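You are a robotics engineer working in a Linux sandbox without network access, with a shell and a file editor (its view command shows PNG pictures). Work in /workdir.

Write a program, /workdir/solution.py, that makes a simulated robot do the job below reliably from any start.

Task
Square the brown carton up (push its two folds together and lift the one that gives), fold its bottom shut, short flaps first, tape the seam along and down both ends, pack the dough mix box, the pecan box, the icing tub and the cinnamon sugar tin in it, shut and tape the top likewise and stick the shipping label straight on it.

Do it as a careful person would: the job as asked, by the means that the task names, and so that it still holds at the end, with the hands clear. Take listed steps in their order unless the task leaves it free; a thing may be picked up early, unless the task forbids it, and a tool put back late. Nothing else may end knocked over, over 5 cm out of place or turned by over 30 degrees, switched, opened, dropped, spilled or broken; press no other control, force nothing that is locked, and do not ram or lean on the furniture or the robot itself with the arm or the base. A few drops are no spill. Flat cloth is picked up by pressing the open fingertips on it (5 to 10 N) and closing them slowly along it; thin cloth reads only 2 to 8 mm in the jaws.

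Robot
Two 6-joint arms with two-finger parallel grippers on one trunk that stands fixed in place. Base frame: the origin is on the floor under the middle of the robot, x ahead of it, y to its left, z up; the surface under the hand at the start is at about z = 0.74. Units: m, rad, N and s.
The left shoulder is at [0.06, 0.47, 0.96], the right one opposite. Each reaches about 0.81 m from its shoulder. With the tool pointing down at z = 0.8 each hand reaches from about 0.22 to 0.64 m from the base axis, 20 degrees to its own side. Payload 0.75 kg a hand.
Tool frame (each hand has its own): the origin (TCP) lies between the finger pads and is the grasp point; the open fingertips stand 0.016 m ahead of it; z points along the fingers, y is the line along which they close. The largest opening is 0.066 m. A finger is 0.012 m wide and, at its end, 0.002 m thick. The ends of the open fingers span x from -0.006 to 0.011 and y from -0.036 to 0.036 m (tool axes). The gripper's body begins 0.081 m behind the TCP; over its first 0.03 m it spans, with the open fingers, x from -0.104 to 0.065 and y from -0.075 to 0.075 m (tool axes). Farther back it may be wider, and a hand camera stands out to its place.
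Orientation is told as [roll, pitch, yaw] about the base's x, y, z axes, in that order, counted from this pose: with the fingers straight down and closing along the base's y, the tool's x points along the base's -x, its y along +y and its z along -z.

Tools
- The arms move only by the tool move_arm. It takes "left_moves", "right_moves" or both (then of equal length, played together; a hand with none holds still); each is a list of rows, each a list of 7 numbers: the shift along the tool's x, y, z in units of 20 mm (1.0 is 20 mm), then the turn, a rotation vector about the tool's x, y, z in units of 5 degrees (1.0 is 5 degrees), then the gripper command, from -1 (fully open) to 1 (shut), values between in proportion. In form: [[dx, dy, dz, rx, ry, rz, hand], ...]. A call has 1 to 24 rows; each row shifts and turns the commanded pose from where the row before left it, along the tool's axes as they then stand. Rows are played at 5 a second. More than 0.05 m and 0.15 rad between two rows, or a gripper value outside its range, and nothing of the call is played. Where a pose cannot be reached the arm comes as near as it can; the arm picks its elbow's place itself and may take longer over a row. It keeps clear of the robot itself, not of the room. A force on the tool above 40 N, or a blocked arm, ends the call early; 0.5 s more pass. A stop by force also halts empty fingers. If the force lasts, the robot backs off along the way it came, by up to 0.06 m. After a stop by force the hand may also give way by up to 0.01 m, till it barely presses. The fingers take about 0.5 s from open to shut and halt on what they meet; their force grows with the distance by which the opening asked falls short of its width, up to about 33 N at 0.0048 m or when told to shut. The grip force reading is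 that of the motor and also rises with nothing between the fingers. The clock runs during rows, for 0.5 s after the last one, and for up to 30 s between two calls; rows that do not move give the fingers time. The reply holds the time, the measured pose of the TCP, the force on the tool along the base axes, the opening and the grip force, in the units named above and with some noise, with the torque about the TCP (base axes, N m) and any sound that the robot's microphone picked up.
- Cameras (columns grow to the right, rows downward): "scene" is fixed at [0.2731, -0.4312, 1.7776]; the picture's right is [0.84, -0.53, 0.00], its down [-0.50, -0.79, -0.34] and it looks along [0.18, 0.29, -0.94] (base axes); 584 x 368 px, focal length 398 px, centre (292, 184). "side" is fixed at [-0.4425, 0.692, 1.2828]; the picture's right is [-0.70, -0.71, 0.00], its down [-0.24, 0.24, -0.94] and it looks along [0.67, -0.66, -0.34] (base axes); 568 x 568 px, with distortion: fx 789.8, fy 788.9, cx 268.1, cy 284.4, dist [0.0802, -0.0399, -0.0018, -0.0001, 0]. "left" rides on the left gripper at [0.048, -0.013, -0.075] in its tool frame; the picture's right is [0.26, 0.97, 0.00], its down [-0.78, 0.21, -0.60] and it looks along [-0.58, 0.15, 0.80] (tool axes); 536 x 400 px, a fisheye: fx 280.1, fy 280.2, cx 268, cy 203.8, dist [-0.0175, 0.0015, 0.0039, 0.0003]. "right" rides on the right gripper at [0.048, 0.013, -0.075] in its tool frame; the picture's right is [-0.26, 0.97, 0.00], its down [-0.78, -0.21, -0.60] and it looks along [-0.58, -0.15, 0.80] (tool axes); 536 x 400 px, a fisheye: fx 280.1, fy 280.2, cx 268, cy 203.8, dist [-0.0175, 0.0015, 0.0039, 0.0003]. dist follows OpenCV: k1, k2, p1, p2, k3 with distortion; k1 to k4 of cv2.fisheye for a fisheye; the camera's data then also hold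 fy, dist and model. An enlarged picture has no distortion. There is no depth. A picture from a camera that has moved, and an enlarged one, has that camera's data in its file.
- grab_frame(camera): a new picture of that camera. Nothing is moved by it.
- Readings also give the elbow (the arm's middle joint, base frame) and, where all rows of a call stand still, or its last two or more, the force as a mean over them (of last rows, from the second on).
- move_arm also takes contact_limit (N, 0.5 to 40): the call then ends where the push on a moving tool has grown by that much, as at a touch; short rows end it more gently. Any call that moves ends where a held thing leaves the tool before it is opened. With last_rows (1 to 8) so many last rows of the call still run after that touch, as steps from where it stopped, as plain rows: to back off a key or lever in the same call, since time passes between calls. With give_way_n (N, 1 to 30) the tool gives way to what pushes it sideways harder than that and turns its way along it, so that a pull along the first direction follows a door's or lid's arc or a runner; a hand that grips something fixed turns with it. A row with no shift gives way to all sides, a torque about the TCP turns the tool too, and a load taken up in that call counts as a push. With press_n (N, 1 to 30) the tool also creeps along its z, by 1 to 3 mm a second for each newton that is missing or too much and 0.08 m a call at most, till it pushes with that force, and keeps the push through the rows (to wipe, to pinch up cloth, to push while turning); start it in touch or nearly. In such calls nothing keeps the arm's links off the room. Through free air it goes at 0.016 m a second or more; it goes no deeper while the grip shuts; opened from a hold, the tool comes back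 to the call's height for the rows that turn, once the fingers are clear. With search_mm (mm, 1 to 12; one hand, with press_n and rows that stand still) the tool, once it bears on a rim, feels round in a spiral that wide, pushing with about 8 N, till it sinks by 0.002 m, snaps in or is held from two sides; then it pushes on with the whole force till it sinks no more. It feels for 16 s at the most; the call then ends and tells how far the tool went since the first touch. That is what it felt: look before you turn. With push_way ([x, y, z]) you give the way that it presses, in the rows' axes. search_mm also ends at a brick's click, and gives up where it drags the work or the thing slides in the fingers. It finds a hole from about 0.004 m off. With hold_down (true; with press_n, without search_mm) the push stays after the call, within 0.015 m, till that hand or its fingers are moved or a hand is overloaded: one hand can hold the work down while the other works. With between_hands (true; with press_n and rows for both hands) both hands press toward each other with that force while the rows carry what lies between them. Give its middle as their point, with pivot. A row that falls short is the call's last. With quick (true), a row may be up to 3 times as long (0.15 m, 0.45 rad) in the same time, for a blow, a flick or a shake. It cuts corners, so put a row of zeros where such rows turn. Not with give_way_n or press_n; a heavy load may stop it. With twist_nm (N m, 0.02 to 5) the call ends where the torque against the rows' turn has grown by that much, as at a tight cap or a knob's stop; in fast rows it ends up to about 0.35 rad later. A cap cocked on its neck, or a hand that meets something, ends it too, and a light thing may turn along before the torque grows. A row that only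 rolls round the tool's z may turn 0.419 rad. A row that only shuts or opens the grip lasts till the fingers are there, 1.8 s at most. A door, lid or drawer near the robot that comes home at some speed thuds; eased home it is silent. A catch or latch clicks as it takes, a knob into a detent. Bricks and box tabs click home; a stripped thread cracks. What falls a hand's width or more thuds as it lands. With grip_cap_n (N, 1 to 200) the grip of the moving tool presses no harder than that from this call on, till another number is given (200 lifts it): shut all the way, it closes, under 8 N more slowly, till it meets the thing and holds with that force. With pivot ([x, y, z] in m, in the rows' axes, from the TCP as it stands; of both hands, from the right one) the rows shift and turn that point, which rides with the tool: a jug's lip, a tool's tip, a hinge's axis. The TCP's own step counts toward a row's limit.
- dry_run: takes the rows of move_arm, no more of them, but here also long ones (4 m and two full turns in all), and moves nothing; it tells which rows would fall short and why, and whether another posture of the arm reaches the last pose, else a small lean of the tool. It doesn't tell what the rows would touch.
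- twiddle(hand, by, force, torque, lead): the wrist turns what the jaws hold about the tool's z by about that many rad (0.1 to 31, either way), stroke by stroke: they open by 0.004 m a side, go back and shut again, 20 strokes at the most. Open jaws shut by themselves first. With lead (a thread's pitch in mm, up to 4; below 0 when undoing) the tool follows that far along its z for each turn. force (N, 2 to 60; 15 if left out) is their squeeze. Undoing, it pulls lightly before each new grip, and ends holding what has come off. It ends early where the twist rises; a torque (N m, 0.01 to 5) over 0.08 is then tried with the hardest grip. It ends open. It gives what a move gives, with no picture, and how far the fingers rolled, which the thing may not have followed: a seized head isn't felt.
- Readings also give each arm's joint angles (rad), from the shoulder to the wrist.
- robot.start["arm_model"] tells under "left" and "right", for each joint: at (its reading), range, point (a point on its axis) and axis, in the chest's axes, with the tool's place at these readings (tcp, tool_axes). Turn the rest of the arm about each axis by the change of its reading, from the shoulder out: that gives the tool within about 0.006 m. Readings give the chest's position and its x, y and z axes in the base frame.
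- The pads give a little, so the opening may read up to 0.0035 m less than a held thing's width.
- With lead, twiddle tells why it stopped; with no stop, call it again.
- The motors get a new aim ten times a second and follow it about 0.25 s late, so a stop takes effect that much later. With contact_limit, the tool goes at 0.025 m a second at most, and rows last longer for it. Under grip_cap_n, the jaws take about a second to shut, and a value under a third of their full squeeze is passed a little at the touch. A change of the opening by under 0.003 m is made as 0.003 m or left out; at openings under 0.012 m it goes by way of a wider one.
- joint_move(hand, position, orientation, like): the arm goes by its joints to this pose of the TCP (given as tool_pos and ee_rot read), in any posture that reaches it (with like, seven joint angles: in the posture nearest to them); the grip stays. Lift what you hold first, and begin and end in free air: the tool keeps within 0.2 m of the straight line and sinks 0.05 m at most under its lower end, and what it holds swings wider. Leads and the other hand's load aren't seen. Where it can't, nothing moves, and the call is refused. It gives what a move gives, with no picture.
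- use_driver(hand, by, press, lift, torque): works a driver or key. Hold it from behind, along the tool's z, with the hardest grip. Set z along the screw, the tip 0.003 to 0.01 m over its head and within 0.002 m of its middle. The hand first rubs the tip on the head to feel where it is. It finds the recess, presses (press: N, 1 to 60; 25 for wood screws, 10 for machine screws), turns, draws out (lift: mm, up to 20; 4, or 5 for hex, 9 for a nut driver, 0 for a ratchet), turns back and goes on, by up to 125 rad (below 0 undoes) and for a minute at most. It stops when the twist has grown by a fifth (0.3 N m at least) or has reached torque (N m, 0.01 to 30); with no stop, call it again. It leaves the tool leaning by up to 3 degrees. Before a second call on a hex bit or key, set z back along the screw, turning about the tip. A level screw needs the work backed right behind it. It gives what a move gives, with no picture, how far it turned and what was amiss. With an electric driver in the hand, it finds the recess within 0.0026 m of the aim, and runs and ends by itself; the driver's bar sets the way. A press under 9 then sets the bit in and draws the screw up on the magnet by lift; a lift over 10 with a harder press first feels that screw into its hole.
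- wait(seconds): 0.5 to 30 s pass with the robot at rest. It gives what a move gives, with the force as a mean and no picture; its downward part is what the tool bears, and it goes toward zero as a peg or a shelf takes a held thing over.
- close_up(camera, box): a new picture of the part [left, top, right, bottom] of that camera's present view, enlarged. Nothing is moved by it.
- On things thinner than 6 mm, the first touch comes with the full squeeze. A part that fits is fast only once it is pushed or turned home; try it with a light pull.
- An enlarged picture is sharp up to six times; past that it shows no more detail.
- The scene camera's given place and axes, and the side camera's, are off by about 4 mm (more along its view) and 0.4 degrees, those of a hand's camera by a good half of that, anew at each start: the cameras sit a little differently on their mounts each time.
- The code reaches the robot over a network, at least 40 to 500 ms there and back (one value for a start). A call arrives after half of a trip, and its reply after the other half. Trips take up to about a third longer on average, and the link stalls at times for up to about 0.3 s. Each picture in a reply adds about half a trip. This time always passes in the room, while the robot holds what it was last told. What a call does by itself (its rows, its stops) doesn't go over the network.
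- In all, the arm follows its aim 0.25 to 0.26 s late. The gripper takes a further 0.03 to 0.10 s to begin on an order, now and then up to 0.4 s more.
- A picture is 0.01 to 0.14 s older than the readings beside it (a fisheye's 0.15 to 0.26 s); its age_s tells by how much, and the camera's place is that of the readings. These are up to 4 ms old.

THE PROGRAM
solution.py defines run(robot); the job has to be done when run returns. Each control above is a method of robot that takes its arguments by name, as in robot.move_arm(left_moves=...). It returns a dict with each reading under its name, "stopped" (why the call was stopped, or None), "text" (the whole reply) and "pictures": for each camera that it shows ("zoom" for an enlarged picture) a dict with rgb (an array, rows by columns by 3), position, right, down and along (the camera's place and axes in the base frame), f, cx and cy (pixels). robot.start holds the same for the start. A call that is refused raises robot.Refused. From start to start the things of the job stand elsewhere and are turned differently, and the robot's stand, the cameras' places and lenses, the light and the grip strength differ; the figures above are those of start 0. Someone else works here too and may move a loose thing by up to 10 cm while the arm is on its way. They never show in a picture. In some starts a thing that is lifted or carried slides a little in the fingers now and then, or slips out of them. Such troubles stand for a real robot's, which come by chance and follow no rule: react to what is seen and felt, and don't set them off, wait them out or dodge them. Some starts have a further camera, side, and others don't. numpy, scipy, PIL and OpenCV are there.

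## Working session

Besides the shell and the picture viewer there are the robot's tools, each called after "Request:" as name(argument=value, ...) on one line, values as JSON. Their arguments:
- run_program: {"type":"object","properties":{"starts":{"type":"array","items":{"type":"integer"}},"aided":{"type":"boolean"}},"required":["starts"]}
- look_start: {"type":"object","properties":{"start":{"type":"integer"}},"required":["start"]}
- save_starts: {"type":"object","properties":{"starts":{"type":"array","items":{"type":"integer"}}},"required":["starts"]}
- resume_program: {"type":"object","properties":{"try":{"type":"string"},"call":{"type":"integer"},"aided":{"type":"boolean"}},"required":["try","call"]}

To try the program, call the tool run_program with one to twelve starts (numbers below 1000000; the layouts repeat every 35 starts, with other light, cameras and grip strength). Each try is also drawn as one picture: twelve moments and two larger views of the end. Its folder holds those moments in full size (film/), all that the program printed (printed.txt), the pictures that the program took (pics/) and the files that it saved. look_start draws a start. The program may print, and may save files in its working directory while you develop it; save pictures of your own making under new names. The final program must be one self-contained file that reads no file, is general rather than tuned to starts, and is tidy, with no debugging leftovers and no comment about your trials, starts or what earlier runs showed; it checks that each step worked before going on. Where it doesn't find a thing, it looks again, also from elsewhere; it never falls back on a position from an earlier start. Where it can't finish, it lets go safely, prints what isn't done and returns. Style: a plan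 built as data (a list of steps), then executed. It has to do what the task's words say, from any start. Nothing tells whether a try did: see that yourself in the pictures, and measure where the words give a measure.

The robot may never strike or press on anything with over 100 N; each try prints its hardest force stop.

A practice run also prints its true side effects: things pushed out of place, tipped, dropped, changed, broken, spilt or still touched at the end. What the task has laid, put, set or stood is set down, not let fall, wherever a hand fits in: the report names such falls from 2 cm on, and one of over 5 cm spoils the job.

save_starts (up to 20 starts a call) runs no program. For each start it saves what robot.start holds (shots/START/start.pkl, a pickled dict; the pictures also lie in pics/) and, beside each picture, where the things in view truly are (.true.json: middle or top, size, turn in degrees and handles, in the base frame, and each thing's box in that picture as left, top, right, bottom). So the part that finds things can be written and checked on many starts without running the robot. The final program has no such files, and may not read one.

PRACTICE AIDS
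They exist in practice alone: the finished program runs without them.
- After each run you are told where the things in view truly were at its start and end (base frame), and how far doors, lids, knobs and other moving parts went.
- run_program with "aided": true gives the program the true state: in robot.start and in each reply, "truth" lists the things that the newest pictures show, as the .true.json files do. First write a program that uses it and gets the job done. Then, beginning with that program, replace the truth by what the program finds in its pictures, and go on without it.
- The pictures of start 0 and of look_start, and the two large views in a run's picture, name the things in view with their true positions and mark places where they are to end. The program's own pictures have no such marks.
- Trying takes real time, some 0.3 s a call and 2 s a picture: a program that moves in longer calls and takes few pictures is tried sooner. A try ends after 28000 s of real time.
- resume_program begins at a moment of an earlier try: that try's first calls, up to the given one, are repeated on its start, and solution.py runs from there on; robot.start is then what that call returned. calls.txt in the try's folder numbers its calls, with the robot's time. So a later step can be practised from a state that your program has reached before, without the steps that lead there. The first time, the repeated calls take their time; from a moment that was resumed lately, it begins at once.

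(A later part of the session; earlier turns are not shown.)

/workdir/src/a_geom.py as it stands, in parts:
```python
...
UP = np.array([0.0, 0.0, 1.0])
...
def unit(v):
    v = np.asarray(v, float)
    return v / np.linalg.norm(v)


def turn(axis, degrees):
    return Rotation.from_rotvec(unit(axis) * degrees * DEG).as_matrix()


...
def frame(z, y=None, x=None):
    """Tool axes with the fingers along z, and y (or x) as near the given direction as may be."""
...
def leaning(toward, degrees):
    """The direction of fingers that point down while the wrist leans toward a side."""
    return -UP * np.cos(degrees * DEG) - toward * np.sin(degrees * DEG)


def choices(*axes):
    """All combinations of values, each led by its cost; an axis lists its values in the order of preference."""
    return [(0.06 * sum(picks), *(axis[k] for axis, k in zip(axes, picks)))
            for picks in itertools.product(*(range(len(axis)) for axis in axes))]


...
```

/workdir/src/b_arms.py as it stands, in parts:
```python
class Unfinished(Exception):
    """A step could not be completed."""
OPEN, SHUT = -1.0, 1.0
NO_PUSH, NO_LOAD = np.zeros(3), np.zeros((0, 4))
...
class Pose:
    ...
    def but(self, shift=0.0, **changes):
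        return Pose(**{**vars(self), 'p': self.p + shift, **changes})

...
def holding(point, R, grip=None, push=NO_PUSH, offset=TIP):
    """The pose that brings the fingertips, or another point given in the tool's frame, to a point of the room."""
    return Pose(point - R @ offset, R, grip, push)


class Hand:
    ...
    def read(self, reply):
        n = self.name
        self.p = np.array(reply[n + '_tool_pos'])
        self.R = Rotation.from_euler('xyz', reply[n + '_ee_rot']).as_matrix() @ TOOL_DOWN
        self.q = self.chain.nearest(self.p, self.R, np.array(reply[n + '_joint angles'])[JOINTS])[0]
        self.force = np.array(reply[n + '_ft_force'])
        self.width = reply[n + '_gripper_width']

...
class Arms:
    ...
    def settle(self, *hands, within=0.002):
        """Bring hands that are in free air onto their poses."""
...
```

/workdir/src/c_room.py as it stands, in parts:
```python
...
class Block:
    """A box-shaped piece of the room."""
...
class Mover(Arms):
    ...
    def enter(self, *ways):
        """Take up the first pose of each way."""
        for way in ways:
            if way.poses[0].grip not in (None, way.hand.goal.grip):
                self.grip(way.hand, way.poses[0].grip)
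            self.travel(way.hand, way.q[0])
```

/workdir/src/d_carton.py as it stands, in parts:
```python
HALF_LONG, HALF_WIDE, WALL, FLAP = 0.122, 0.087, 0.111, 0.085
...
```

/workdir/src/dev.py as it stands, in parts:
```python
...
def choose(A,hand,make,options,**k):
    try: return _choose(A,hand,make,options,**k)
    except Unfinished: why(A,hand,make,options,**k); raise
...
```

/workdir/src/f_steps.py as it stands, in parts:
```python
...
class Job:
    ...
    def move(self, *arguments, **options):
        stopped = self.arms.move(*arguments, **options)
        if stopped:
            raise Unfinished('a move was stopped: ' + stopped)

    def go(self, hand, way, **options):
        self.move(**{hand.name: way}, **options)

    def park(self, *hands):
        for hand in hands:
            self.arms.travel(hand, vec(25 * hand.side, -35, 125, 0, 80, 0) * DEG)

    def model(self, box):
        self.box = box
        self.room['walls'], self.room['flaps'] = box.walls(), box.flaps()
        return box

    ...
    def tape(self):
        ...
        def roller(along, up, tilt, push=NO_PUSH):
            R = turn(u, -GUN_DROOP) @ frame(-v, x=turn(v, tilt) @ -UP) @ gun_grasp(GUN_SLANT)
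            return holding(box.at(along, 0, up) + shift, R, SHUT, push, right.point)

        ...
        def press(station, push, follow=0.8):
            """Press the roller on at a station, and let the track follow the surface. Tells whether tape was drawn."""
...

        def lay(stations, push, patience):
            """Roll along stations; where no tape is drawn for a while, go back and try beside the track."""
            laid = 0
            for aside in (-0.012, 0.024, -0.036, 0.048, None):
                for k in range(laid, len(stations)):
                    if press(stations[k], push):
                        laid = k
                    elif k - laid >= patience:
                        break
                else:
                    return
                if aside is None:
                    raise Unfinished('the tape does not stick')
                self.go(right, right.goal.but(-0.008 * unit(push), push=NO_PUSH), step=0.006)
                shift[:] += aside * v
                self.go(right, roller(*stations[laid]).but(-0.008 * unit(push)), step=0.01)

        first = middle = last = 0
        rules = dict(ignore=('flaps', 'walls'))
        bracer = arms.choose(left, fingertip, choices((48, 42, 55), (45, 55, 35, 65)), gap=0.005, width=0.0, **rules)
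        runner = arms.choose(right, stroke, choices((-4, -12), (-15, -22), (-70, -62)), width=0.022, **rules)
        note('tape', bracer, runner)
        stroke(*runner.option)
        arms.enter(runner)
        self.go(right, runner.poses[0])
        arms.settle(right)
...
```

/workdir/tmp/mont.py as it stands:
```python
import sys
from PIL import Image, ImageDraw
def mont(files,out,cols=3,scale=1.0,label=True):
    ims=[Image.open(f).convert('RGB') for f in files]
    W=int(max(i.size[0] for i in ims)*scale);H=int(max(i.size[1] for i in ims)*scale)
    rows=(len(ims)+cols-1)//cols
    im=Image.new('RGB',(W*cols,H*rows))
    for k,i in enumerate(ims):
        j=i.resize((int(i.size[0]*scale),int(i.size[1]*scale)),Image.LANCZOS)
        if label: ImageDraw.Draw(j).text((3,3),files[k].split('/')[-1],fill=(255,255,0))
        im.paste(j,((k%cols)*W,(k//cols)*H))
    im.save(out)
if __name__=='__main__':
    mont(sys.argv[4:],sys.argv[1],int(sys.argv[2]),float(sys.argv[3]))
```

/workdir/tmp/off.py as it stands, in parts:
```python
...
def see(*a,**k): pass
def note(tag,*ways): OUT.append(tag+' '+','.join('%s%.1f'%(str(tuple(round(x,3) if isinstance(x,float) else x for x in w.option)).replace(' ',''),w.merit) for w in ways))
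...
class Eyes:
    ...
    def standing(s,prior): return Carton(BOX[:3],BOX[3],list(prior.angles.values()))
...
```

```bash
cd /workdir; cat src/dev.py tmp/b.sh tmp/sh2.sh tmp/lg.sh tmp/off.py
```

```text
np.set_printoptions(precision=4, suppress=True, linewidth=200)
LOG=open('log.txt','a'); J=None; CAM='side'
def log(*a): print(*a,file=LOG,flush=True)
def truth(r,name):
    for t in r.get('truth',[]):
        if t['name']==name: return t
def brief(T):
    o=[]
    for t in T:
        n=t['name']
        if n=='brown carton': o.append('BOX%.0f,%.0f,%.0f/y%.0f/t%s'%(*np.array(t['centre'])*1000,t['yaw'],t['tilt']))
        elif 'now' in t and (abs(t['now'])>2.5 and 'back wall' not in n and 'right wall' not in n): o.append(''.join(w[0] if w!='back' else 'K' for w in n.split()[2:]).replace('f','F',1).replace('bF','b').replace('tF','t').replace('bf','b').replace('tf','t')+'%.0f'%t['now'])
        elif "gun" in n and (t['tilt'] or len(J.right.load)): o.append('GUN%.0f,%.0f,%.0f/t%s'%(*((np.array(t['centre'])-J.box.c)@J.box.R*1000),t['tilt']))
    return ' '.join(sorted(o))
def note(tag,*ways):
    log(tag,' | '.join('%s %s m%.2f q%s'%(w.hand.name[0],w.option,w.merit,np.round(w.q[0]/DEG).astype(int)) for w in ways))
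def see(tag,cam='side',P=None,half=0.24):
    A=J.arms; T=[]
    if cam:
        if cam=='side' and not has_side(): cam='scene'
        V=VIEWS.get(cam) or VIEWS.setdefault(cam,A.look(cam)); P=vec(0.4,-0.17,0.92) if P is None else P
        h=half*V.f[0]/np.linalg.norm(P-V.p); c=V.project(P); H,W=V.rgb.shape[:2]; h=min(h,H/2-1); c=np.clip(c,h,vec(W,H)-h)
        T=A.robot.close_up(camera=cam,box=[float(x) for x in (*(c-h),*(c+h))]).get('truth',[])
    else: T=A.reply.get('truth',[])
    s=f"{tag} #{CALLS[0]} "
    for h in A.hands:
        t=str(np.round((h.p-h.goal.p)*1000).astype(int))
        if h.side>0 and np.linalg.norm(h.p-PREV[0])<0.001: continue
        if h.side>0: PREV[0]=h.p
        if np.linalg.norm(h.p[:2]-vec(0.4,-0.2))<0.42: s+=f"|{h.name[0]} e{np.round((h.p-h.goal.p)*1000).astype(int)} F{np.round(h.force).astype(int)} w{h.width*1000:.0f} "
    b=brief(T).split(); new=[x for x in b if x not in LAST]; LAST[:]=b or LAST
    log(s,A.heard.replace('heard: ','*'),' '.join(new)); A.heard=''
PREV=[0]; VIEWS={}; CALLS=[0]; LAST=[]
class Counted:
    def __init__(s,r): s.r=r; s.start=r.start; s.Refused=r.Refused
    def __getattr__(s,n):
        def f(**k): CALLS[0]+=1; return getattr(s.r,n)(**k)
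        return f
class Eyes:
    def __init__(s,A): s.A=A; s.T={}
    def grab(s,cams=('scene',)):
        s.T={t['name']:t for c in cams for t in s.A.robot.grab_frame(camera=c)['truth']}; return s.T
    def lying(s):
        t=s.grab()['brown carton']; return vec(*t['centre'][:2],TABLE),t['yaw']+90
    def standing(s,prior):
        T=s.grab(('scene','side') if has_side() else ('scene',)); F=[x for n,x in T.items() if n.endswith('flap')]
        long=lambda x:'front' in x['name'] or 'back' in x['name']
        fs=[((bearing(x['axis'])+(90 if long(x) else 0))-FACING+90)%180-90+FACING for x in F]
        f=np.mean([a for a,x in zip(fs,F) if long(x)] or fs); B=Carton(prior.c,f); C=[]; S=[]
        for x in F:
            d=np.array(x['pivot'])-prior.c; side=(0,int(np.sign(d@B.v))) if long(x) else (int(np.sign(d@B.u)),0); S.append(side)
            C.append(np.array(x['pivot'])-B.out(side)*(0.0865 if long(x) else 0.1215))
        top=max(x['pivot'][2] for x in F); c=np.mean(C,0); c[2]=0.937 if top>0.9 else 0.851; B=Carton(c,f,list(prior.angles.values()))
        for x,side in zip(F,S):
            if x['pivot'][2]>c[2]-0.03: B.angles[side]=x['now']
        log(' box',B.c,round(f),list(B.angles.values()),'top',top); return B
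    def gun(s):
        A=s.A; A.grip(A.right,OPEN); A.enter(A.choose(A.right,lambda k:[Pose(vec(0.44,-0.55,0.93),turn(UP,k)@gun_grasp(38))],choices((10,-10,20,-20)))); g=s.grab(('right','scene'))['red tape gun']
        return np.array(g['centre']),g['yaw']
def begin(robot,call0=0,grips=(OPEN,OPEN),angles=(0,0,0,0)):
    global J
    CALLS[0]=call0; J=Job(Counted(robot)); A=J.arms
    for h,g in zip(A.hands,grips):
        h.goal.grip=OPEN if g=='hold' else g; A.jump(h,h.q)
        if g=='hold': A.go(h,h.goal.but(-0.011*UP,push=-14*UP))
    J.box=Carton((0.4,-0.18,0.937),FACING,angles)
    return J
def why(A,hand,make,options,touch=(),ignore=(),width=0.066,gap=0.02):
    out=[]
    for o in options:
        P=make(*o[1:])
        for fl in (0,1):
            q,room=hand.chain.inverse(np.array([p.p for p in P]),np.array([p.R for p in P]),fl)
            g=A.gaps(hand,q,width,touch,ignore); j=np.abs(np.diff(q,axis=0)).max(initial=0)
            names=[n for n in A.room if n not in ignore and A.gaps(hand,q,width,touch,[m for m in A.room if m!=n]).min()<0.003]
            sc=min((room.min()-0.07)/0.2,(np.abs(q[:,4]).min()-0.2)/0.2,g.min()/gap,(1-j)*3)
            out.append((sc,'%s fl%d room %.2f@%d q5 %.0f@%d jump %.2f gap %.0f@%d %s q%s'%(o[1:],fl,room.min(),room.argmin(),np.abs(q[:,4]).min()/DEG,np.abs(q[:,4]).argmin(),j,g.min()*1000,g.argmin(),names,np.round(q[room.argmin()]/DEG).astype(int))))
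    for s in sorted(out,reverse=True)[:4]: log('   ',s[1])
_choose=Mover.choose
def choose(A,hand,make,options,**k):
    try: return _choose(A,hand,make,options,**k)
    except Unfinished: why(A,hand,make,options,**k); raise
Mover.choose=choose
def has_side():
    if 'side' not in VIEWS:
        try: VIEWS['side']=J.arms.look('side')
        except J.arms.robot.Refused: VIEWS['side']=None
    return VIEWS['side'] is not None
def gun_rel(tag):
    h=J.right; see(tag,P=h.p,half=0.2); r=J.arms.robot.grab_frame(camera='right'); g=truth(r,'red tape gun')
    if g: log('   gun',g['yaw'],g['tilt'],'in tool',np.round((np.array(g['centre'])-h.p)@h.R*1000),'slant',round(np.arccos(-h.R[2,2])/DEG),'w',h.width)
def tell(tag,cam=None,half=0.13):
    A=J.arms; h=J.right; B=J.box; P=h.p+h.R@h.point
    T=A.reply.get('truth',[])
    if cam:
        V=VIEWS.get(cam) or VIEWS.setdefault(cam,A.look(cam)); c=V.project(P+0.03*UP); k=half*V.f[0]/np.linalg.norm(P-V.p); H,W=V.rgb.shape[:2]; c=np.clip(c,k,vec(W,H)-k)
        T=A.robot.close_up(camera=cam,box=[float(x) for x in (*(c-k),*(c+k))]).get('truth',[])
    b=brief(T).split(); new=[x for x in b if x not in LAST]; LAST[:]=b or LAST
    log('%s #%d vuz%s lag%s w%.1f'%(tag,CALLS[0],np.round((P-B.c)@B.R*1000).astype(int),np.round(h.lag()@B.R*1000).astype(int),h.width*1000),A.heard.replace('heard: ','*'),' '.join(new)); A.heard=''
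#!/bin/bash
# b.sh call grips 'statements'   builds solution.py for development
cd /workdir
cat > src/z_try.py <<E
def run(robot):
    J=begin(robot,$1,($2),(${A:-0,0,0,0}))
    try:
        $3
    except Unfinished as e: log('UNF',e)
E
cat src/[a-c]_*.py src/d_carton.py src/f_*.py src/dev.py $(ls src/g_*.py 2>/dev/null) src/z_try.py > solution.py; python3 -m py_compile solution.py
#!/bin/bash
cd /workdir; rm -f tmp/a.png; d=${5:-$(ls -dt runs/* | head -1)}; date +%T; sed 's/  */ /g; s/\[ /[/g' $d/log.txt | cut -c1-220 | tail -${N:-70}
[ "$2" -gt 0 ] && python3 tmp/mont.py tmp/a.png $3 $4 $(ls $d/pics/*$1.png | tail -$2); true
#!/bin/bash
/workdir/tmp/sh2.sh "$@" | sed 's/lag.-\?[0-9]* /lag[/; s/vuz.-\?[0-9]* /[/; s#/t[0-9]*##'
# offline kinematic run:  python3 tmp/off.py 'statements' [angles] [z]
import sys,pickle,os,time
os.chdir('/workdir/tmp'); open('log.txt','w').close()
src=open('../solution.py').read(); exec(src)
VERB=int(os.environ.get('V',0)); OUT=[]
def log(*a):
    if VERB: print(*a)
    elif a and str(a[0]).startswith('   '): OUT.append('\n'+' '.join(map(str,a)))
def see(*a,**k): pass
def note(tag,*ways): OUT.append(tag+' '+','.join('%s%.1f'%(str(tuple(round(x,3) if isinstance(x,float) else x for x in w.option)).replace(' ',''),w.merit) for w in ways))
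APART=[9,'']
def put(h,pose,q):
    h.goal,h.goal_q,h.p,h.R,h.q=pose,q,pose.p,pose.R,q; h.width=max(0,(1-pose.grip)*0.033)
def play(A,paths,**o):
    for k in range(len(next(iter(paths.values())))):
        for h,P in paths.items():
            q,room=h.chain.nearest(P[k].p,P[k].R,h.q)
            if room<0.02 or abs(q[4])<0.12 or np.abs(q-h.q).max()>0.7: OUT.append('!%s room%.2f q%s'%(h.name[0],room,np.round(q/DEG).astype(int)))
            put(h,P[k],q)
        (a,ra),(b,rb)=(balls(h,h.q,h.width) for h in A.hands)
        d=(np.linalg.norm(a[:,None]-b,axis=-1)-ra[:,None]-rb).min()
        if d<APART[0]: APART[:]=d,OUT[-1].split()[0] if OUT else ''
def jump(A,h,q):
    p,R,_,_=h.chain.forward(q); put(h,Pose(p,R,h.goal.grip),q)
Arms.play=play; Arms.jump=jump; Arms.take=lambda A,r:None; Arms.feel=lambda A,h,w,m,*a,**k:m/2
class Rb:
    start=pickle.load(open('../shots/24/start.pkl','rb'))
    def wait(**k): pass
class Eyes:
    def __init__(s,A): pass
    def standing(s,prior): return Carton(BOX[:3],BOX[3],list(prior.angles.values()))
    def lying(s): return vec(*BOX[:2],TABLE),BOX[3]
    def gun(s): return GUN
GUN=vec(0.47,-0.55,0.769),5
def gun_rel(*a): pass
ang=eval(sys.argv[2]) if len(sys.argv)>2 else (0,0,0,0)
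ZS=eval(sys.argv[3]) if len(sys.argv)>3 else (0.937,0.851)
CASES=eval(os.environ.get('C','[(0.40,-0.18,46),(0.37,-0.15,38),(0.37,-0.21,54),(0.46,-0.15,54),(0.46,-0.21,38),(0.45,-0.20,52)]'))
for z in ZS:
  for x,y,f in CASES:
    BOX=(x,y,z,f); OUT.clear(); APART[:]=9,''; t=time.time()
    J=Job(Rb); J.model(Carton((x,y,z),f,ang))
    try: exec(sys.argv[1])
    except Unfinished as e: OUT.append('UNF '+str(e))
    print(BOX,' '.join(OUT)[:int(os.environ.get('W',700))],'| apart %.0f %s %.1fs'%(APART[0]*1000,APART[1],time.time()-t))
```

```bash
cd /workdir; python3 - <<'E'
s=open('src/f_steps.py').read()
old=s[s.index("        def lay(stations, push, patience):"):s.index("        first = middle = last = 0")]
new='''        def lay(stations, push, patience):
            """Roll along stations; where no tape is drawn for a while, go back and try beside the track."""
            laid = 0
            for aside in (-0.012, 0.024, -0.036, 0.048, None):
                for k in range(laid, len(stations)):
                    if press(stations[k], push):
                        laid = k
                        if stations[k] == stations[-1]:
                            return
                    elif k - laid >= patience:
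                        break
                else:
                    return
                if aside is None:
                    raise Unfinished('the tape does not stick')
                self.go(right, right.goal.but(-0.008 * unit(push), push=NO_PUSH), step=0.006)
                shift[:] += aside * v
                self.go(right, roller(*stations[laid]).but(-0.008 * unit(push)), step=0.01)

'''
s=s.replace(old,new)
open('src/f_steps.py','w').write(s)
E
A=90,90,90,90 tmp/b.sh 137 '"hold",SHUT' 'J.model(J.eyes.standing(J.box)); J.fetch_gun(); J.tape(); J.return_gun()'; ls runs | tail -3
```

```text
071_start24
072_start24
073_start24
```

Request:
resume_program(try="055_start24", call=137, aided=true)

```text
start 24: the program ran to its end; ended at 344 s after 133 calls; force stops 0; side effects: none; picture: runs/074_start24/film.png
truly, at the start (base frame, m): brown carton middle [0.382, -0.01, 0.742], turned -92.0 degrees; dough mix box middle [0.395, 0.377, 0.779], turned -72.0 degrees; brown carton inside top [0.332, -0.008, 0.828], turned -92.0 degrees; pecan box middle [0.33, 0.262, 0.771], turned -72.0 degrees; icing tub middle [0.302, 0.378, 0.774], turned -75.0 degrees; cinnamon sugar tin middle [0.424, 0.265, 0.78], turned -75.0 degrees; shipping label middle [0.524, 0.175, 0.815], turned -99.0 degrees; brown carton left wall middle [0.383, 0.026, 0.749], turned to 2.0 degrees (shut 90.0, open 0.0); brown carton left bottom flap middle [0.288, 0.029, 0.749], turned to 0.0 degrees (shut 90.0, open 0.0); brown carton front bottom flap middle [0.283, -0.006, 0.742], turned to 0.0 degrees (shut 90.0, open 0.0); packing board middle [0.361, 0.323, 0.742], turned -75.0 degrees; brown carton back wall middle [0.375, -0.179, 0.752], turned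 to 178.0 degrees (shut 90.0, open 0.0); brown carton back bottom flap middle [0.277, -0.176, 0.752], turned to 0.0 degrees (shut 90.0, open 0.0); brown carton left top flap middle [0.478, 0.022, 0.749], turned to 0.0 degrees (shut 90.0, open 0.0); brown carton front top flap middle [0.481, -0.013, 0.742], turned to 0.0 degrees (shut 90.0, open 0.0); brown carton back top flap middle [0.474, -0.183, 0.752], turned to 0.0 degrees (shut 90.0, open 0.0)
truly, at the end (base frame, m): brown carton middle [0.386, -0.273, 0.881], turned -32.0 degrees; dough mix box middle [0.395, 0.377, 0.779], turned -72.0 degrees; brown carton inside top [0.432, -0.199, 0.931], turned -32.0 degrees; pecan box middle [0.33, 0.262, 0.771], turned -72.0 degrees; icing tub middle [0.302, 0.378, 0.774], turned -75.0 degrees; cinnamon sugar tin middle [0.424, 0.265, 0.78], turned -75.0 degrees; shipping label middle [0.524, 0.175, 0.815], turned -99.0 degrees; brown carton right wall middle [0.533, -0.262, 0.881], turned to 92.1 degrees (shut 90.0, open 0.0); brown carton right bottom flap middle [0.495, -0.241, 0.933], turned to 89.9 degrees (shut 90.0, open 0.0); brown carton right top flap middle [0.533, -0.262, 0.787], turned to 0.0 degrees (shut 90.0, open 0.0); red tape gun middle [0.472, -0.496, 0.769], turned -16.0 degrees; brown carton front bottom flap middle [0.409, -0.236, 0.937], turned to 90.2 degrees (shut 90.0, open 0.0); brown carton back bottom flap middle [0.45, -0.159, 0.937], turned to 90.2 degrees (shut 90.0, open 0.0); brown carton back wall middle [0.473, -0.122, 0.881], turned to 87.9 degrees (shut 90.0, open 0.0); brown carton front top flap middle [0.386, -0.272, 0.783], turned to 0.9 degrees (shut 90.0, open 0.0); brown carton back top flap middle [0.472, -0.124, 0.783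], turned to 1.9 degrees (shut 90.0, open 0.0)
truly, parts that move: brown carton left wall turns from 90 (shut) to 0 (open) degrees: 2 at the start, 2 to 92.1 on the way, 92.1 at the end; brown carton left bottom flap turns from 90 (shut) to 0 (open) degrees: 0 at the start, 0 to 90 on the way, 89.9 at the end; brown carton front bottom flap turns from 90 (shut) to 0 (open) degrees: 0 at the start, 0 to 90.3 on the way, 90.2 at the end; brown carton back wall turns from 90 (shut) to 0 (open) degrees: 178 at the start, 87.9 to 178 on the way, 87.9 at the end; brown carton back bottom flap turns from 90 (shut) to 0 (open) degrees: 0 at the start, 0 to 90.3 on the way, 90.2 at the end; brown carton left top flap turns from 90 (shut) to 0 (open) degrees: 0 at the start, 0 to 0 on the way, -0 at the end; brown carton front top flap turns from 90 (shut) to 0 (open) degrees: 0 at the start, 0 to 1.9 on the way, 0.9 at the end; brown carton back top flap turns from 90 (shut) to 0 (open) degrees: 0 at the start, 0 to 2 on the way, 1.9 at the end
```

```bash
cd /workdir; N=70 tmp/lg.sh zoom 5 3 0.7
```

```text
16:49:37
 box [0.4287 -0.1957 0.937 ] 57 [89.7, 89.7, 90.0, 88.8] top 0.937
gun r (-14, -6, 15) m1.64 q[1 9 126 -19 35 -145]
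 box [0.4287 -0.1958 0.937 ] 57 [90.0, 90.0, 90.3, 89.8] top 0.937
tape l (48, 45) m1.96 q[53 39 58 28 42 -38] | r (-4, -15, -70) m1.97 q[12 19 52 21 82 -44]
hover #172 [-142 28] lag[1 0] w21.6 BOX384,-270,881/y-33 Fb90 GUN-8,-185,173/t91 Kb90 lb90 lw92 rb90
-0.136 -0.048 #187 [-111 -50] lag[-12 2] w22.1 *rip GUN2,-156,96
-0.136 -0.048 #188 [-105 -53] lag[-8 5] w22.4 GUN3,-151,94
-0.136 -0.036 #189 [-102 -42] lag[-4 6] w22.7 BOX383,-271,881/y-33 GUN1,-147,105/t90
-0.136 -0.024 #190 [-102 -30] lag[-1 6] w22.7 *rip GUN-1,-146,117
-0.136 -0.012 #191 [-102 -20] lag[0 8] w22.7 GUN-1,-146,128
-0.136 0.000 #192 [-102 -6] lag[0 6] w22.7 *rip GUN-1,-145,142
-0.132 0.018 #193 [-82 17] lag[-16 1] w21.6 *rip GUN-1,-128,161
-0.120 0.019 #194 [-85 17] lag[-1 2] w21.6 GUN-6,-130,161
-0.120 0.014 #195 [-86 16] lag[-1 -2] w21.6 *rip BOX383,-272,881/y-33 GUN-10,-124,162/t90
-0.120 0.014 #196 [-86 16] lag[0 0] w21.6 BOX383,-273,881/y-33 GUN-10,-123,162/t90
-0.106 0.014 #197 [-79 14] lag[7 1] w21.6 GUN-12,-111,163
-0.092 0.014 #198 [-66 13] lag[8 1] w21.6 *rip GUN-12,-93,163
-0.078 0.014 #199 [-53 12] lag[9 1] w21.6 GUN-10,-76,163
-0.064 0.014 #200 [-36 11] lag[6 1] w21.6 *rip GUN-8,-54,163
-0.050 0.014 #201 [-22 10] lag[6 1] w21.6 *rip GUN-5,-37,164
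-0.036 0.014 #202 [-9 9] lag[7 1] w21.6 GUN-6,-19,163
-0.036 0.014 #206 [-8 9] lag[6 0] w21.6 BOX382,-273,881/y-33 GUN-7,-18,164/t91
-0.022 0.014 #207 [8 8] lag[4 1] w21.6 GUN-4,2,163
-0.008 0.014 #208 [23 7] lag[3 1] w21.6 *rip GUN-4,22,163
0.006 0.014 #209 [37 6] lag[3 1] w21.6 *rip GUN-3,42,163
0.020 0.014 #210 [52 5] lag[2 1] w21.6 *rip GUN-4,62,162
0.034 0.014 #211 [65 4] lag[3 1] w21.6 GUN-3,82,161
0.048 0.014 #212 [76 1] lag[6 4] w21.9 *rip GUN-2,98,159
0.062 0.014 #213 [90 -2] lag[6 4] w22.1 GUN-1,117,157
0.070 0.014 #215 [99 -3] lag[5 2] w22.4 *rip GUN-1,130,156
0.076 0.014 #216 [103 -6] lag[7 3] w22.7 BOX383,-272,881/y-33 GUN0,136,154/t91
0.082 0.014 #217 [107 -6] lag[9 2] w22.7 GUN0,144,153
0.088 0.014 #218 [116 -6] lag[6 1] w22.7 *rip GUN0,151,154
0.094 0.014 #219 [122 -6] lag[6 1] w22.7 GUN0,158,154
0.100 0.014 #220 [124 -6] lag[10 1] w22.7 GUN1,162,153
0.106 0.014 #221 [131 -6] lag[9 0] w22.7 GUN-0,168,153
0.112 0.014 #222 [137 -6] lag[9 0] w22.7 GUN0,173,154
0.118 0.014 #223 [166 -25] lag[-14 18] w21.6 GUN-5,194,131
0.118 0.008 #224 [152 -27] lag[0 15] w21.6 GUN-2,211,122
0.118 0.004 #225 [144 -24] lag[7 7] w21.6 GUN3,231,114
0.118 0.002 #226 [132 -21] lag[20 3] w21.6 GUN7,243,99
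0.118 0.002 #227 [125 -23] lag[27 5] w21.6 GUN11,255,78
0.118 0.002 #228 [122 -26] lag[8 8] w21.6 *rip GUN9,252,76
0.118 0.002 #229 [120 -27] lag[4 9] w21.9 GUN8,250,76
0.118 -0.008 #230 [118 -35] lag[3 6] w22.1 GUN9,247,68
0.118 -0.018 #231 [116 -44] lag[2 6] w22.1 GUN8,246,57
0.118 0.002 #234 [116 -29] lag[1 10] w22.1 GUN-4,245,72
0.118 0.002 #235 [116 -29] lag[0 10] w22.1 BOX383,-271,881/y-33
0.118 -0.008 #236 [115 -35] lag[1 6] w22.1 GUN-4,244,66
0.118 -0.018 #237 [115 -44] lag[0 6] w22.1 *rip BOX384,-271,881/y-33 GUN-3,245,57/t93
0.118 -0.028 #238 [115 -53] lag[0 5] w22.4 BOX384,-272,881/y-33 GUN-3,245,46/t93
0.118 -0.038 #239 [114 -65] lag[0 7] w22.4 GUN-3,244,35
0.118 -0.048 #240 [114 -75] lag[0 7] w22.4 GUN-3,244,24
down #241 [114 -75] lag[0 7] w22.4 
0.118 -0.048 #242 [114 -76] lag[0 8] w22.4 GUN-5,224,42
0.118 -0.048 #243 [115 -76] lag[-1 7] w22.4 GUN-6,204,58
0.118 -0.048 #244 [123 -73] lag[-9 5] w22.4 GUN-9,191,70
0.118 -0.048 #245 [131 -70] lag[-17 1] w22.4 BOX384,-272,881/y-32 GUN-9,180,80/t93
cut #246 [131 -70] lag[-17 1] w22.4 
0.148 -0.050 #247 [145 -76] lag[-1 6] w22.4 BOX386,-273,881/y-32 GUN-10,223,64/t92
0.178 -0.030 #248 [175 -57] lag[-1 6] w22.4 GUN-10,252,84
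0.188 0.020 #249 [185 -7] lag[-1 7] w22.1 GUN-10,262,134
0.188 0.060 #250 [186 33] lag[-2 7] w22.1 *snap GUN-11,261,175
0.188 0.090 #251 [187 61] lag[-3 9] w22.1 GUN-13,260,204
off #253 [187 62] lag[-3 8] w22.1 GUN-12,261,205
end #270 [-249 -22] lag[-1 2] w65.6 
```

View /workdir/tmp/a.png

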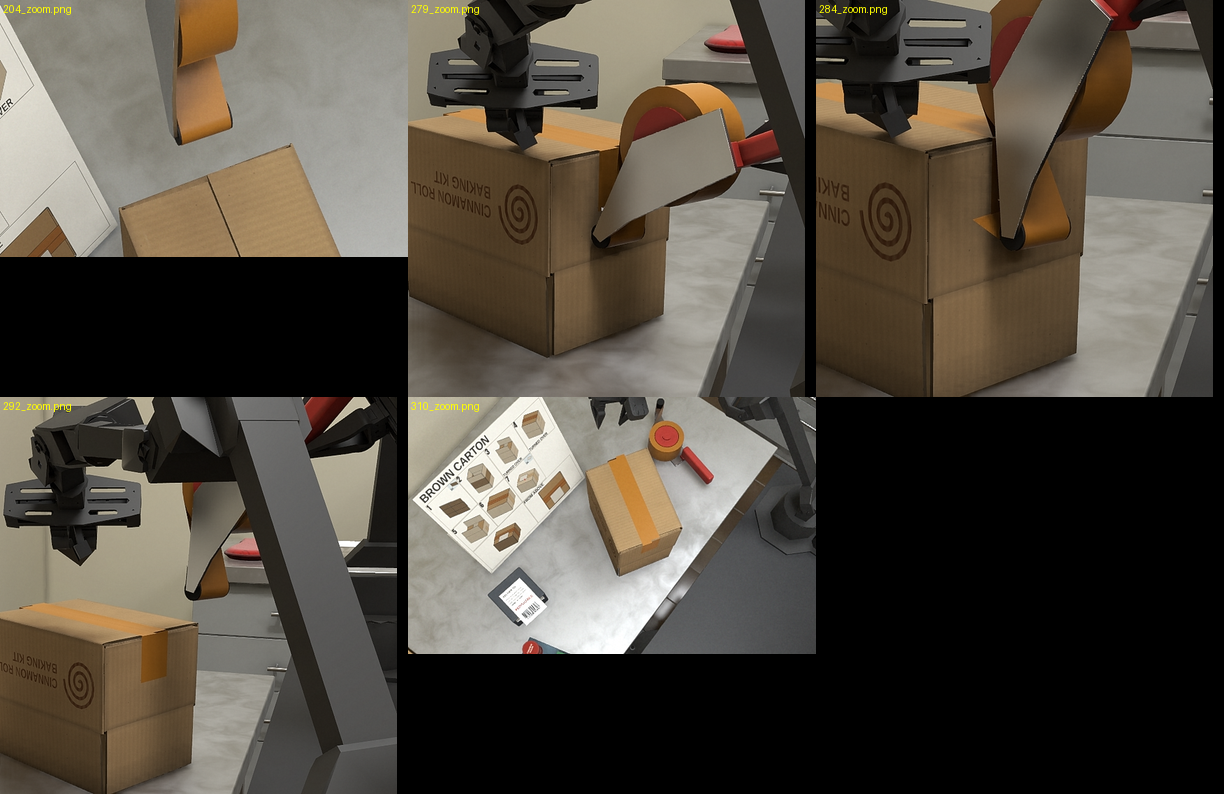

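```bash
cd /workdir; d=runs/074_start24; ls $d/pics | tail -4; python3 tmp/mont.py tmp/a.png 2 1.2 $(ls $d/pics/*right.png | tail -1) $(ls $d/pics/*zoom.png | tail -2 | head -1); tail -3 $d/calls.txt | cut -c1-150
```

```text
309_right.json
309_right.png
310_zoom.json
310_zoom.png
268 343.5 s joint_move
269 343.6 s grab_frame
270 343.6 s close_up
```

View /workdir/tmp/a.png

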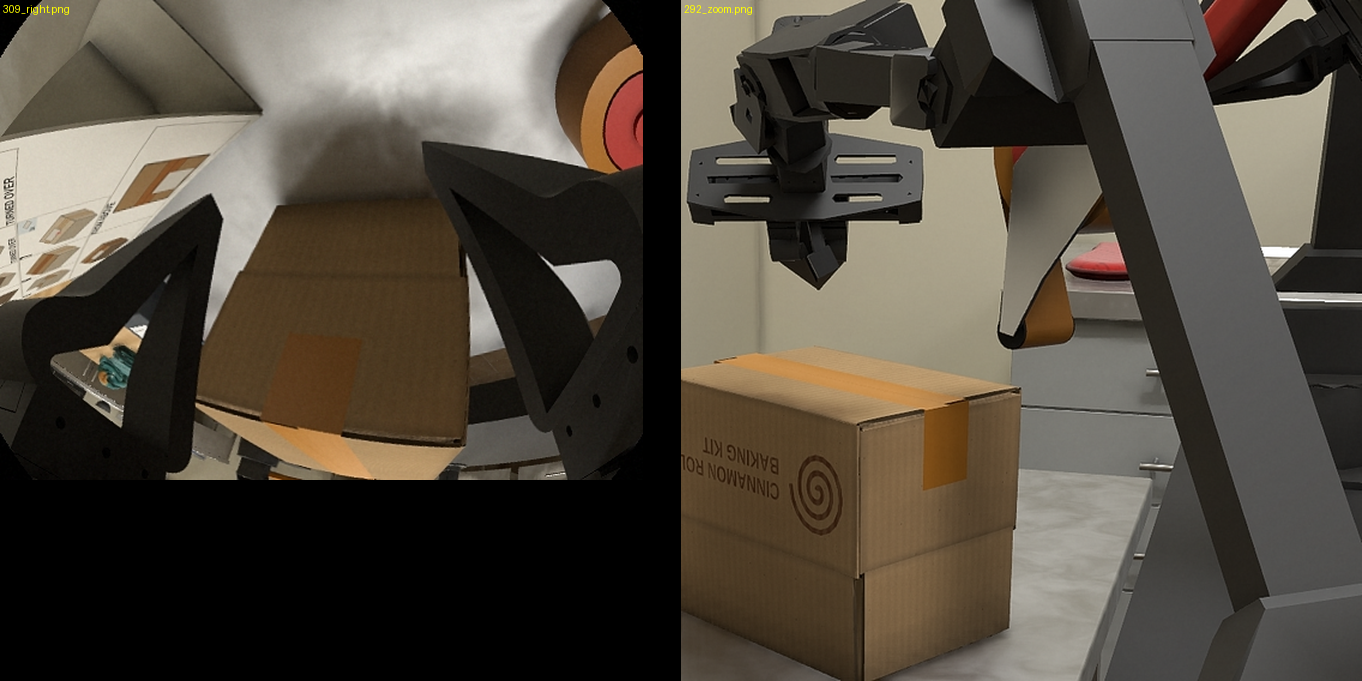

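```bash
cd /workdir; cat > src/g_flip.py <<'E'


def turn_over(self, squeeze=7, across=-0.025, up=-0.104):
    arms = self.arms
    self.park(*arms.hands)
    box = self.model(self.eyes.standing(self.box))
    u, v = box.u, box.v
    self.room['flaps'] = [Block(box.at(0, 0, -0.03), (0.36, 0.248, 0.34), box.R)]
    track = [(0, 0), (0, 0.02), (0, 0.04), (0, 0.055), (0, 0.07), (0.0, 0.075), (0.03, 0.065), (0.05, 0.045), (0.06, 0.02), (0.06, 0.008)]

    def tip(end):
        def path(lean, away, side):
            toward = turn(UP, away) @ (end * u)
            R = frame(leaning(toward, lean), x=side * toward)
            at = lambda out, dv, dz, push=0: holding(box.at(end * (HALF_LONG + out), across + dv, up + dz), R, SHUT, -push * end * u)
            return [at(0.045, 0, 0.05), at(0.03, 0, 0), at(0, 0, 0)] + [at(0, *t, squeeze) for t in track] + [at(0.03, *track[-1]), at(0.05, track[-1][0], 0.07)]
        return path
    options = choices((55, 62, 48), (0, -15, 15, -30, 30), (1, -1))
    ways = [arms.choose(h, tip(h.side), options, touch=('walls', 'flaps'), width=0.0, gap=0.01) for h in arms.hands]
    note('flip', *ways)
    arms.enter(*ways)
    self.move(*(w.poses[1] for w in ways))
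    arms.settle(*arms.hands)
    self.move(*(w.poses[2] for w in ways), step=0.008)
    see('touch')
    for k in range(3, 13):
        self.move(*([w.poses[k]] * 3 for w in ways), step=0.005)
        see('k%d' % k)
    self.move(*(w.poses[13:] for w in ways), step=0.008)
    see('free')
E
A=90,90,90,90 tmp/b.sh 270 'OPEN,OPEN' 'turn_over(J)'; W=300 python3 tmp/off.py 'turn_over(J)' '(90,90,90,90)' '(0.937,)'
```

```text
(0.4, -0.18, 0.937, 46) flip (55,0,1)1.6,(62,-30,-1)1.4 | apart 239 flip 0.2s
(0.37, -0.15, 0.937, 38) flip (62,-30,-1)1.6,(55,0,1)2.0 | apart 239 flip 0.1s
(0.37, -0.21, 0.937, 54) 
    (55, -30, -1) fl1 room 0.17@14 q5 83@2 jump 0.14 gap -17@13 ['flaps'] q[   2   47   62 -130  -95 -118] 
    (55, -30, -1) fl0 room 0.36@13 q5 83@2 jump 0.14 gap -17@13 ['flaps'] q[ 4 49 70 50 88 55] 
    (55, -30, 1) fl1 room 0.17@14 q5 83@2 jump 0.14 gap -18@13 ['flaps'] q[   3   46   63 -130  | apart 9000  0.2s
(0.46, -0.15, 0.937, 54) 
    (48, -30, 1) fl1 room -0.49@14 q5 86@2 jump 0.30 gap -27@12 ['flaps'] q[   9   71   11 -131 -106   86] 
    (48, -30, 1) fl0 room -0.49@14 q5 86@2 jump 0.30 gap -27@12 ['flaps'] q[  9  71  11  49 106 -94] 
    (48, -30, -1) fl1 room -0.50@14 q5 86@2 jump 0.28 gap -24@12 ['flaps'] q[   9   71    | apart 9000  0.1s
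(0.46, -0.21, 0.937, 38) flip (55,15,1)1.8,(55,-30,-1)1.7 | apart 238 flip 0.1s
(0.45, -0.2, 0.937, 52) 
    (62, -30, -1) fl1 room -0.22@14 q5 93@2 jump 0.42 gap -14@11 ['flaps'] q[   1   75   11 -118 -110  -97] 
    (62, -30, -1) fl0 room -0.22@14 q5 93@2 jump 0.42 gap -14@11 ['flaps'] q[  1  75  11  62 110  83] 
    (62, -30, 1) fl1 room -0.21@14 q5 93@2 jump 0.38 gap -16@11 ['flaps'] q[   2   74   | apart 9000  0.1s
```

Request:
resume_program(try="074_start24", call=270, aided=true)

```text
start 24: the program ran to its end; ended at 351 s after 9 calls; force stops 0; side effects: none; picture: runs/075_start24/film.png
truly, at the start (base frame, m): brown carton middle [0.382, -0.01, 0.742], turned -92.0 degrees; dough mix box middle [0.395, 0.377, 0.779], turned -72.0 degrees; brown carton inside top [0.332, -0.008, 0.828], turned -92.0 degrees; pecan box middle [0.33, 0.262, 0.771], turned -72.0 degrees; icing tub middle [0.302, 0.378, 0.774], turned -75.0 degrees; cinnamon sugar tin middle [0.424, 0.265, 0.78], turned -75.0 degrees; shipping label middle [0.524, 0.175, 0.815], turned -99.0 degrees; brown carton left wall middle [0.383, 0.026, 0.749], turned to 2.0 degrees (shut 90.0, open 0.0); brown carton left bottom flap middle [0.288, 0.029, 0.749], turned to 0.0 degrees (shut 90.0, open 0.0); brown carton front bottom flap middle [0.283, -0.006, 0.742], turned to 0.0 degrees (shut 90.0, open 0.0); packing board middle [0.361, 0.323, 0.742], turned -75.0 degrees; brown carton back wall middle [0.375, -0.179, 0.752], turned to 178.0 degrees (shut 90.0, open 0.0); brown carton back bottom flap middle [0.277, -0.176, 0.752], turned to 0.0 degrees (shut 90.0, open 0.0); brown carton left top flap middle [0.478, 0.022, 0.749], turned to 0.0 degrees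 (shut 90.0, open 0.0); brown carton front top flap middle [0.481, -0.013, 0.742], turned to 0.0 degrees (shut 90.0, open 0.0); brown carton back top flap middle [0.474, -0.183, 0.752], turned to 0.0 degrees (shut 90.0, open 0.0)
truly, at the end (base frame, m): brown carton middle [0.386, -0.273, 0.881], turned -32.0 degrees; dough mix box middle [0.395, 0.377, 0.779], turned -72.0 degrees; brown carton inside top [0.432, -0.199, 0.931], turned -32.0 degrees; pecan box middle [0.33, 0.262, 0.771], turned -72.0 degrees; icing tub middle [0.302, 0.378, 0.774], turned -75.0 degrees; cinnamon sugar tin middle [0.424, 0.265, 0.78], turned -75.0 degrees; shipping label middle [0.524, 0.175, 0.815], turned -99.0 degrees; packing board middle [0.361, 0.323, 0.742], turned -75.0 degrees; red tape gun middle [0.472, -0.496, 0.769], turned -16.0 degrees; brown carton front bottom flap middle [0.409, -0.236, 0.937], turned to 90.2 degrees (shut 90.0, open 0.0); brown carton front top flap middle [0.386, -0.272, 0.783], turned to 0.9 degrees (shut 90.0, open 0.0); brown carton right bottom flap middle [0.495, -0.241, 0.933], turned to 89.9 degrees (shut 90.0, open 0.0); brown carton left bottom flap middle [0.364, -0.155, 0.933], turned to 89.9 degrees (shut 90.0, open 0.0); brown carton right wall middle [0.533, -0.262, 0.881], turned to 92.1 degrees (shut 90.0, open 0.0)
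truly, parts that move: brown carton left wall turns from 90 (shut) to 0 (open) degrees: 2 at the start, 2 to 92.1 on the way, 92.1 at the end; brown carton left bottom flap turns from 90 (shut) to 0 (open) degrees: 0 at the start, 0 to 90 on the way, 89.9 at the end; brown carton front bottom flap turns from 90 (shut) to 0 (open) degrees: 0 at the start, 0 to 90.3 on the way, 90.2 at the end; brown carton back wall turns from 90 (shut) to 0 (open) degrees: 178 at the start, 87.9 to 178 on the way, 87.9 at the end; brown carton back bottom flap turns from 90 (shut) to 0 (open) degrees: 0 at the start, 0 to 90.3 on the way, 90.2 at the end; brown carton left top flap turns from 90 (shut) to 0 (open) degrees: 0 at the start, 0 to 0 on the way, -0 at the end; brown carton front top flap turns from 90 (shut) to 0 (open) degrees: 0 at the start, 0 to 1.9 on the way, 0.9 at the end; brown carton back top flap turns from 90 (shut) to 0 (open) degrees: 0 at the start, 0 to 2 on the way, 1.9 at the end
```

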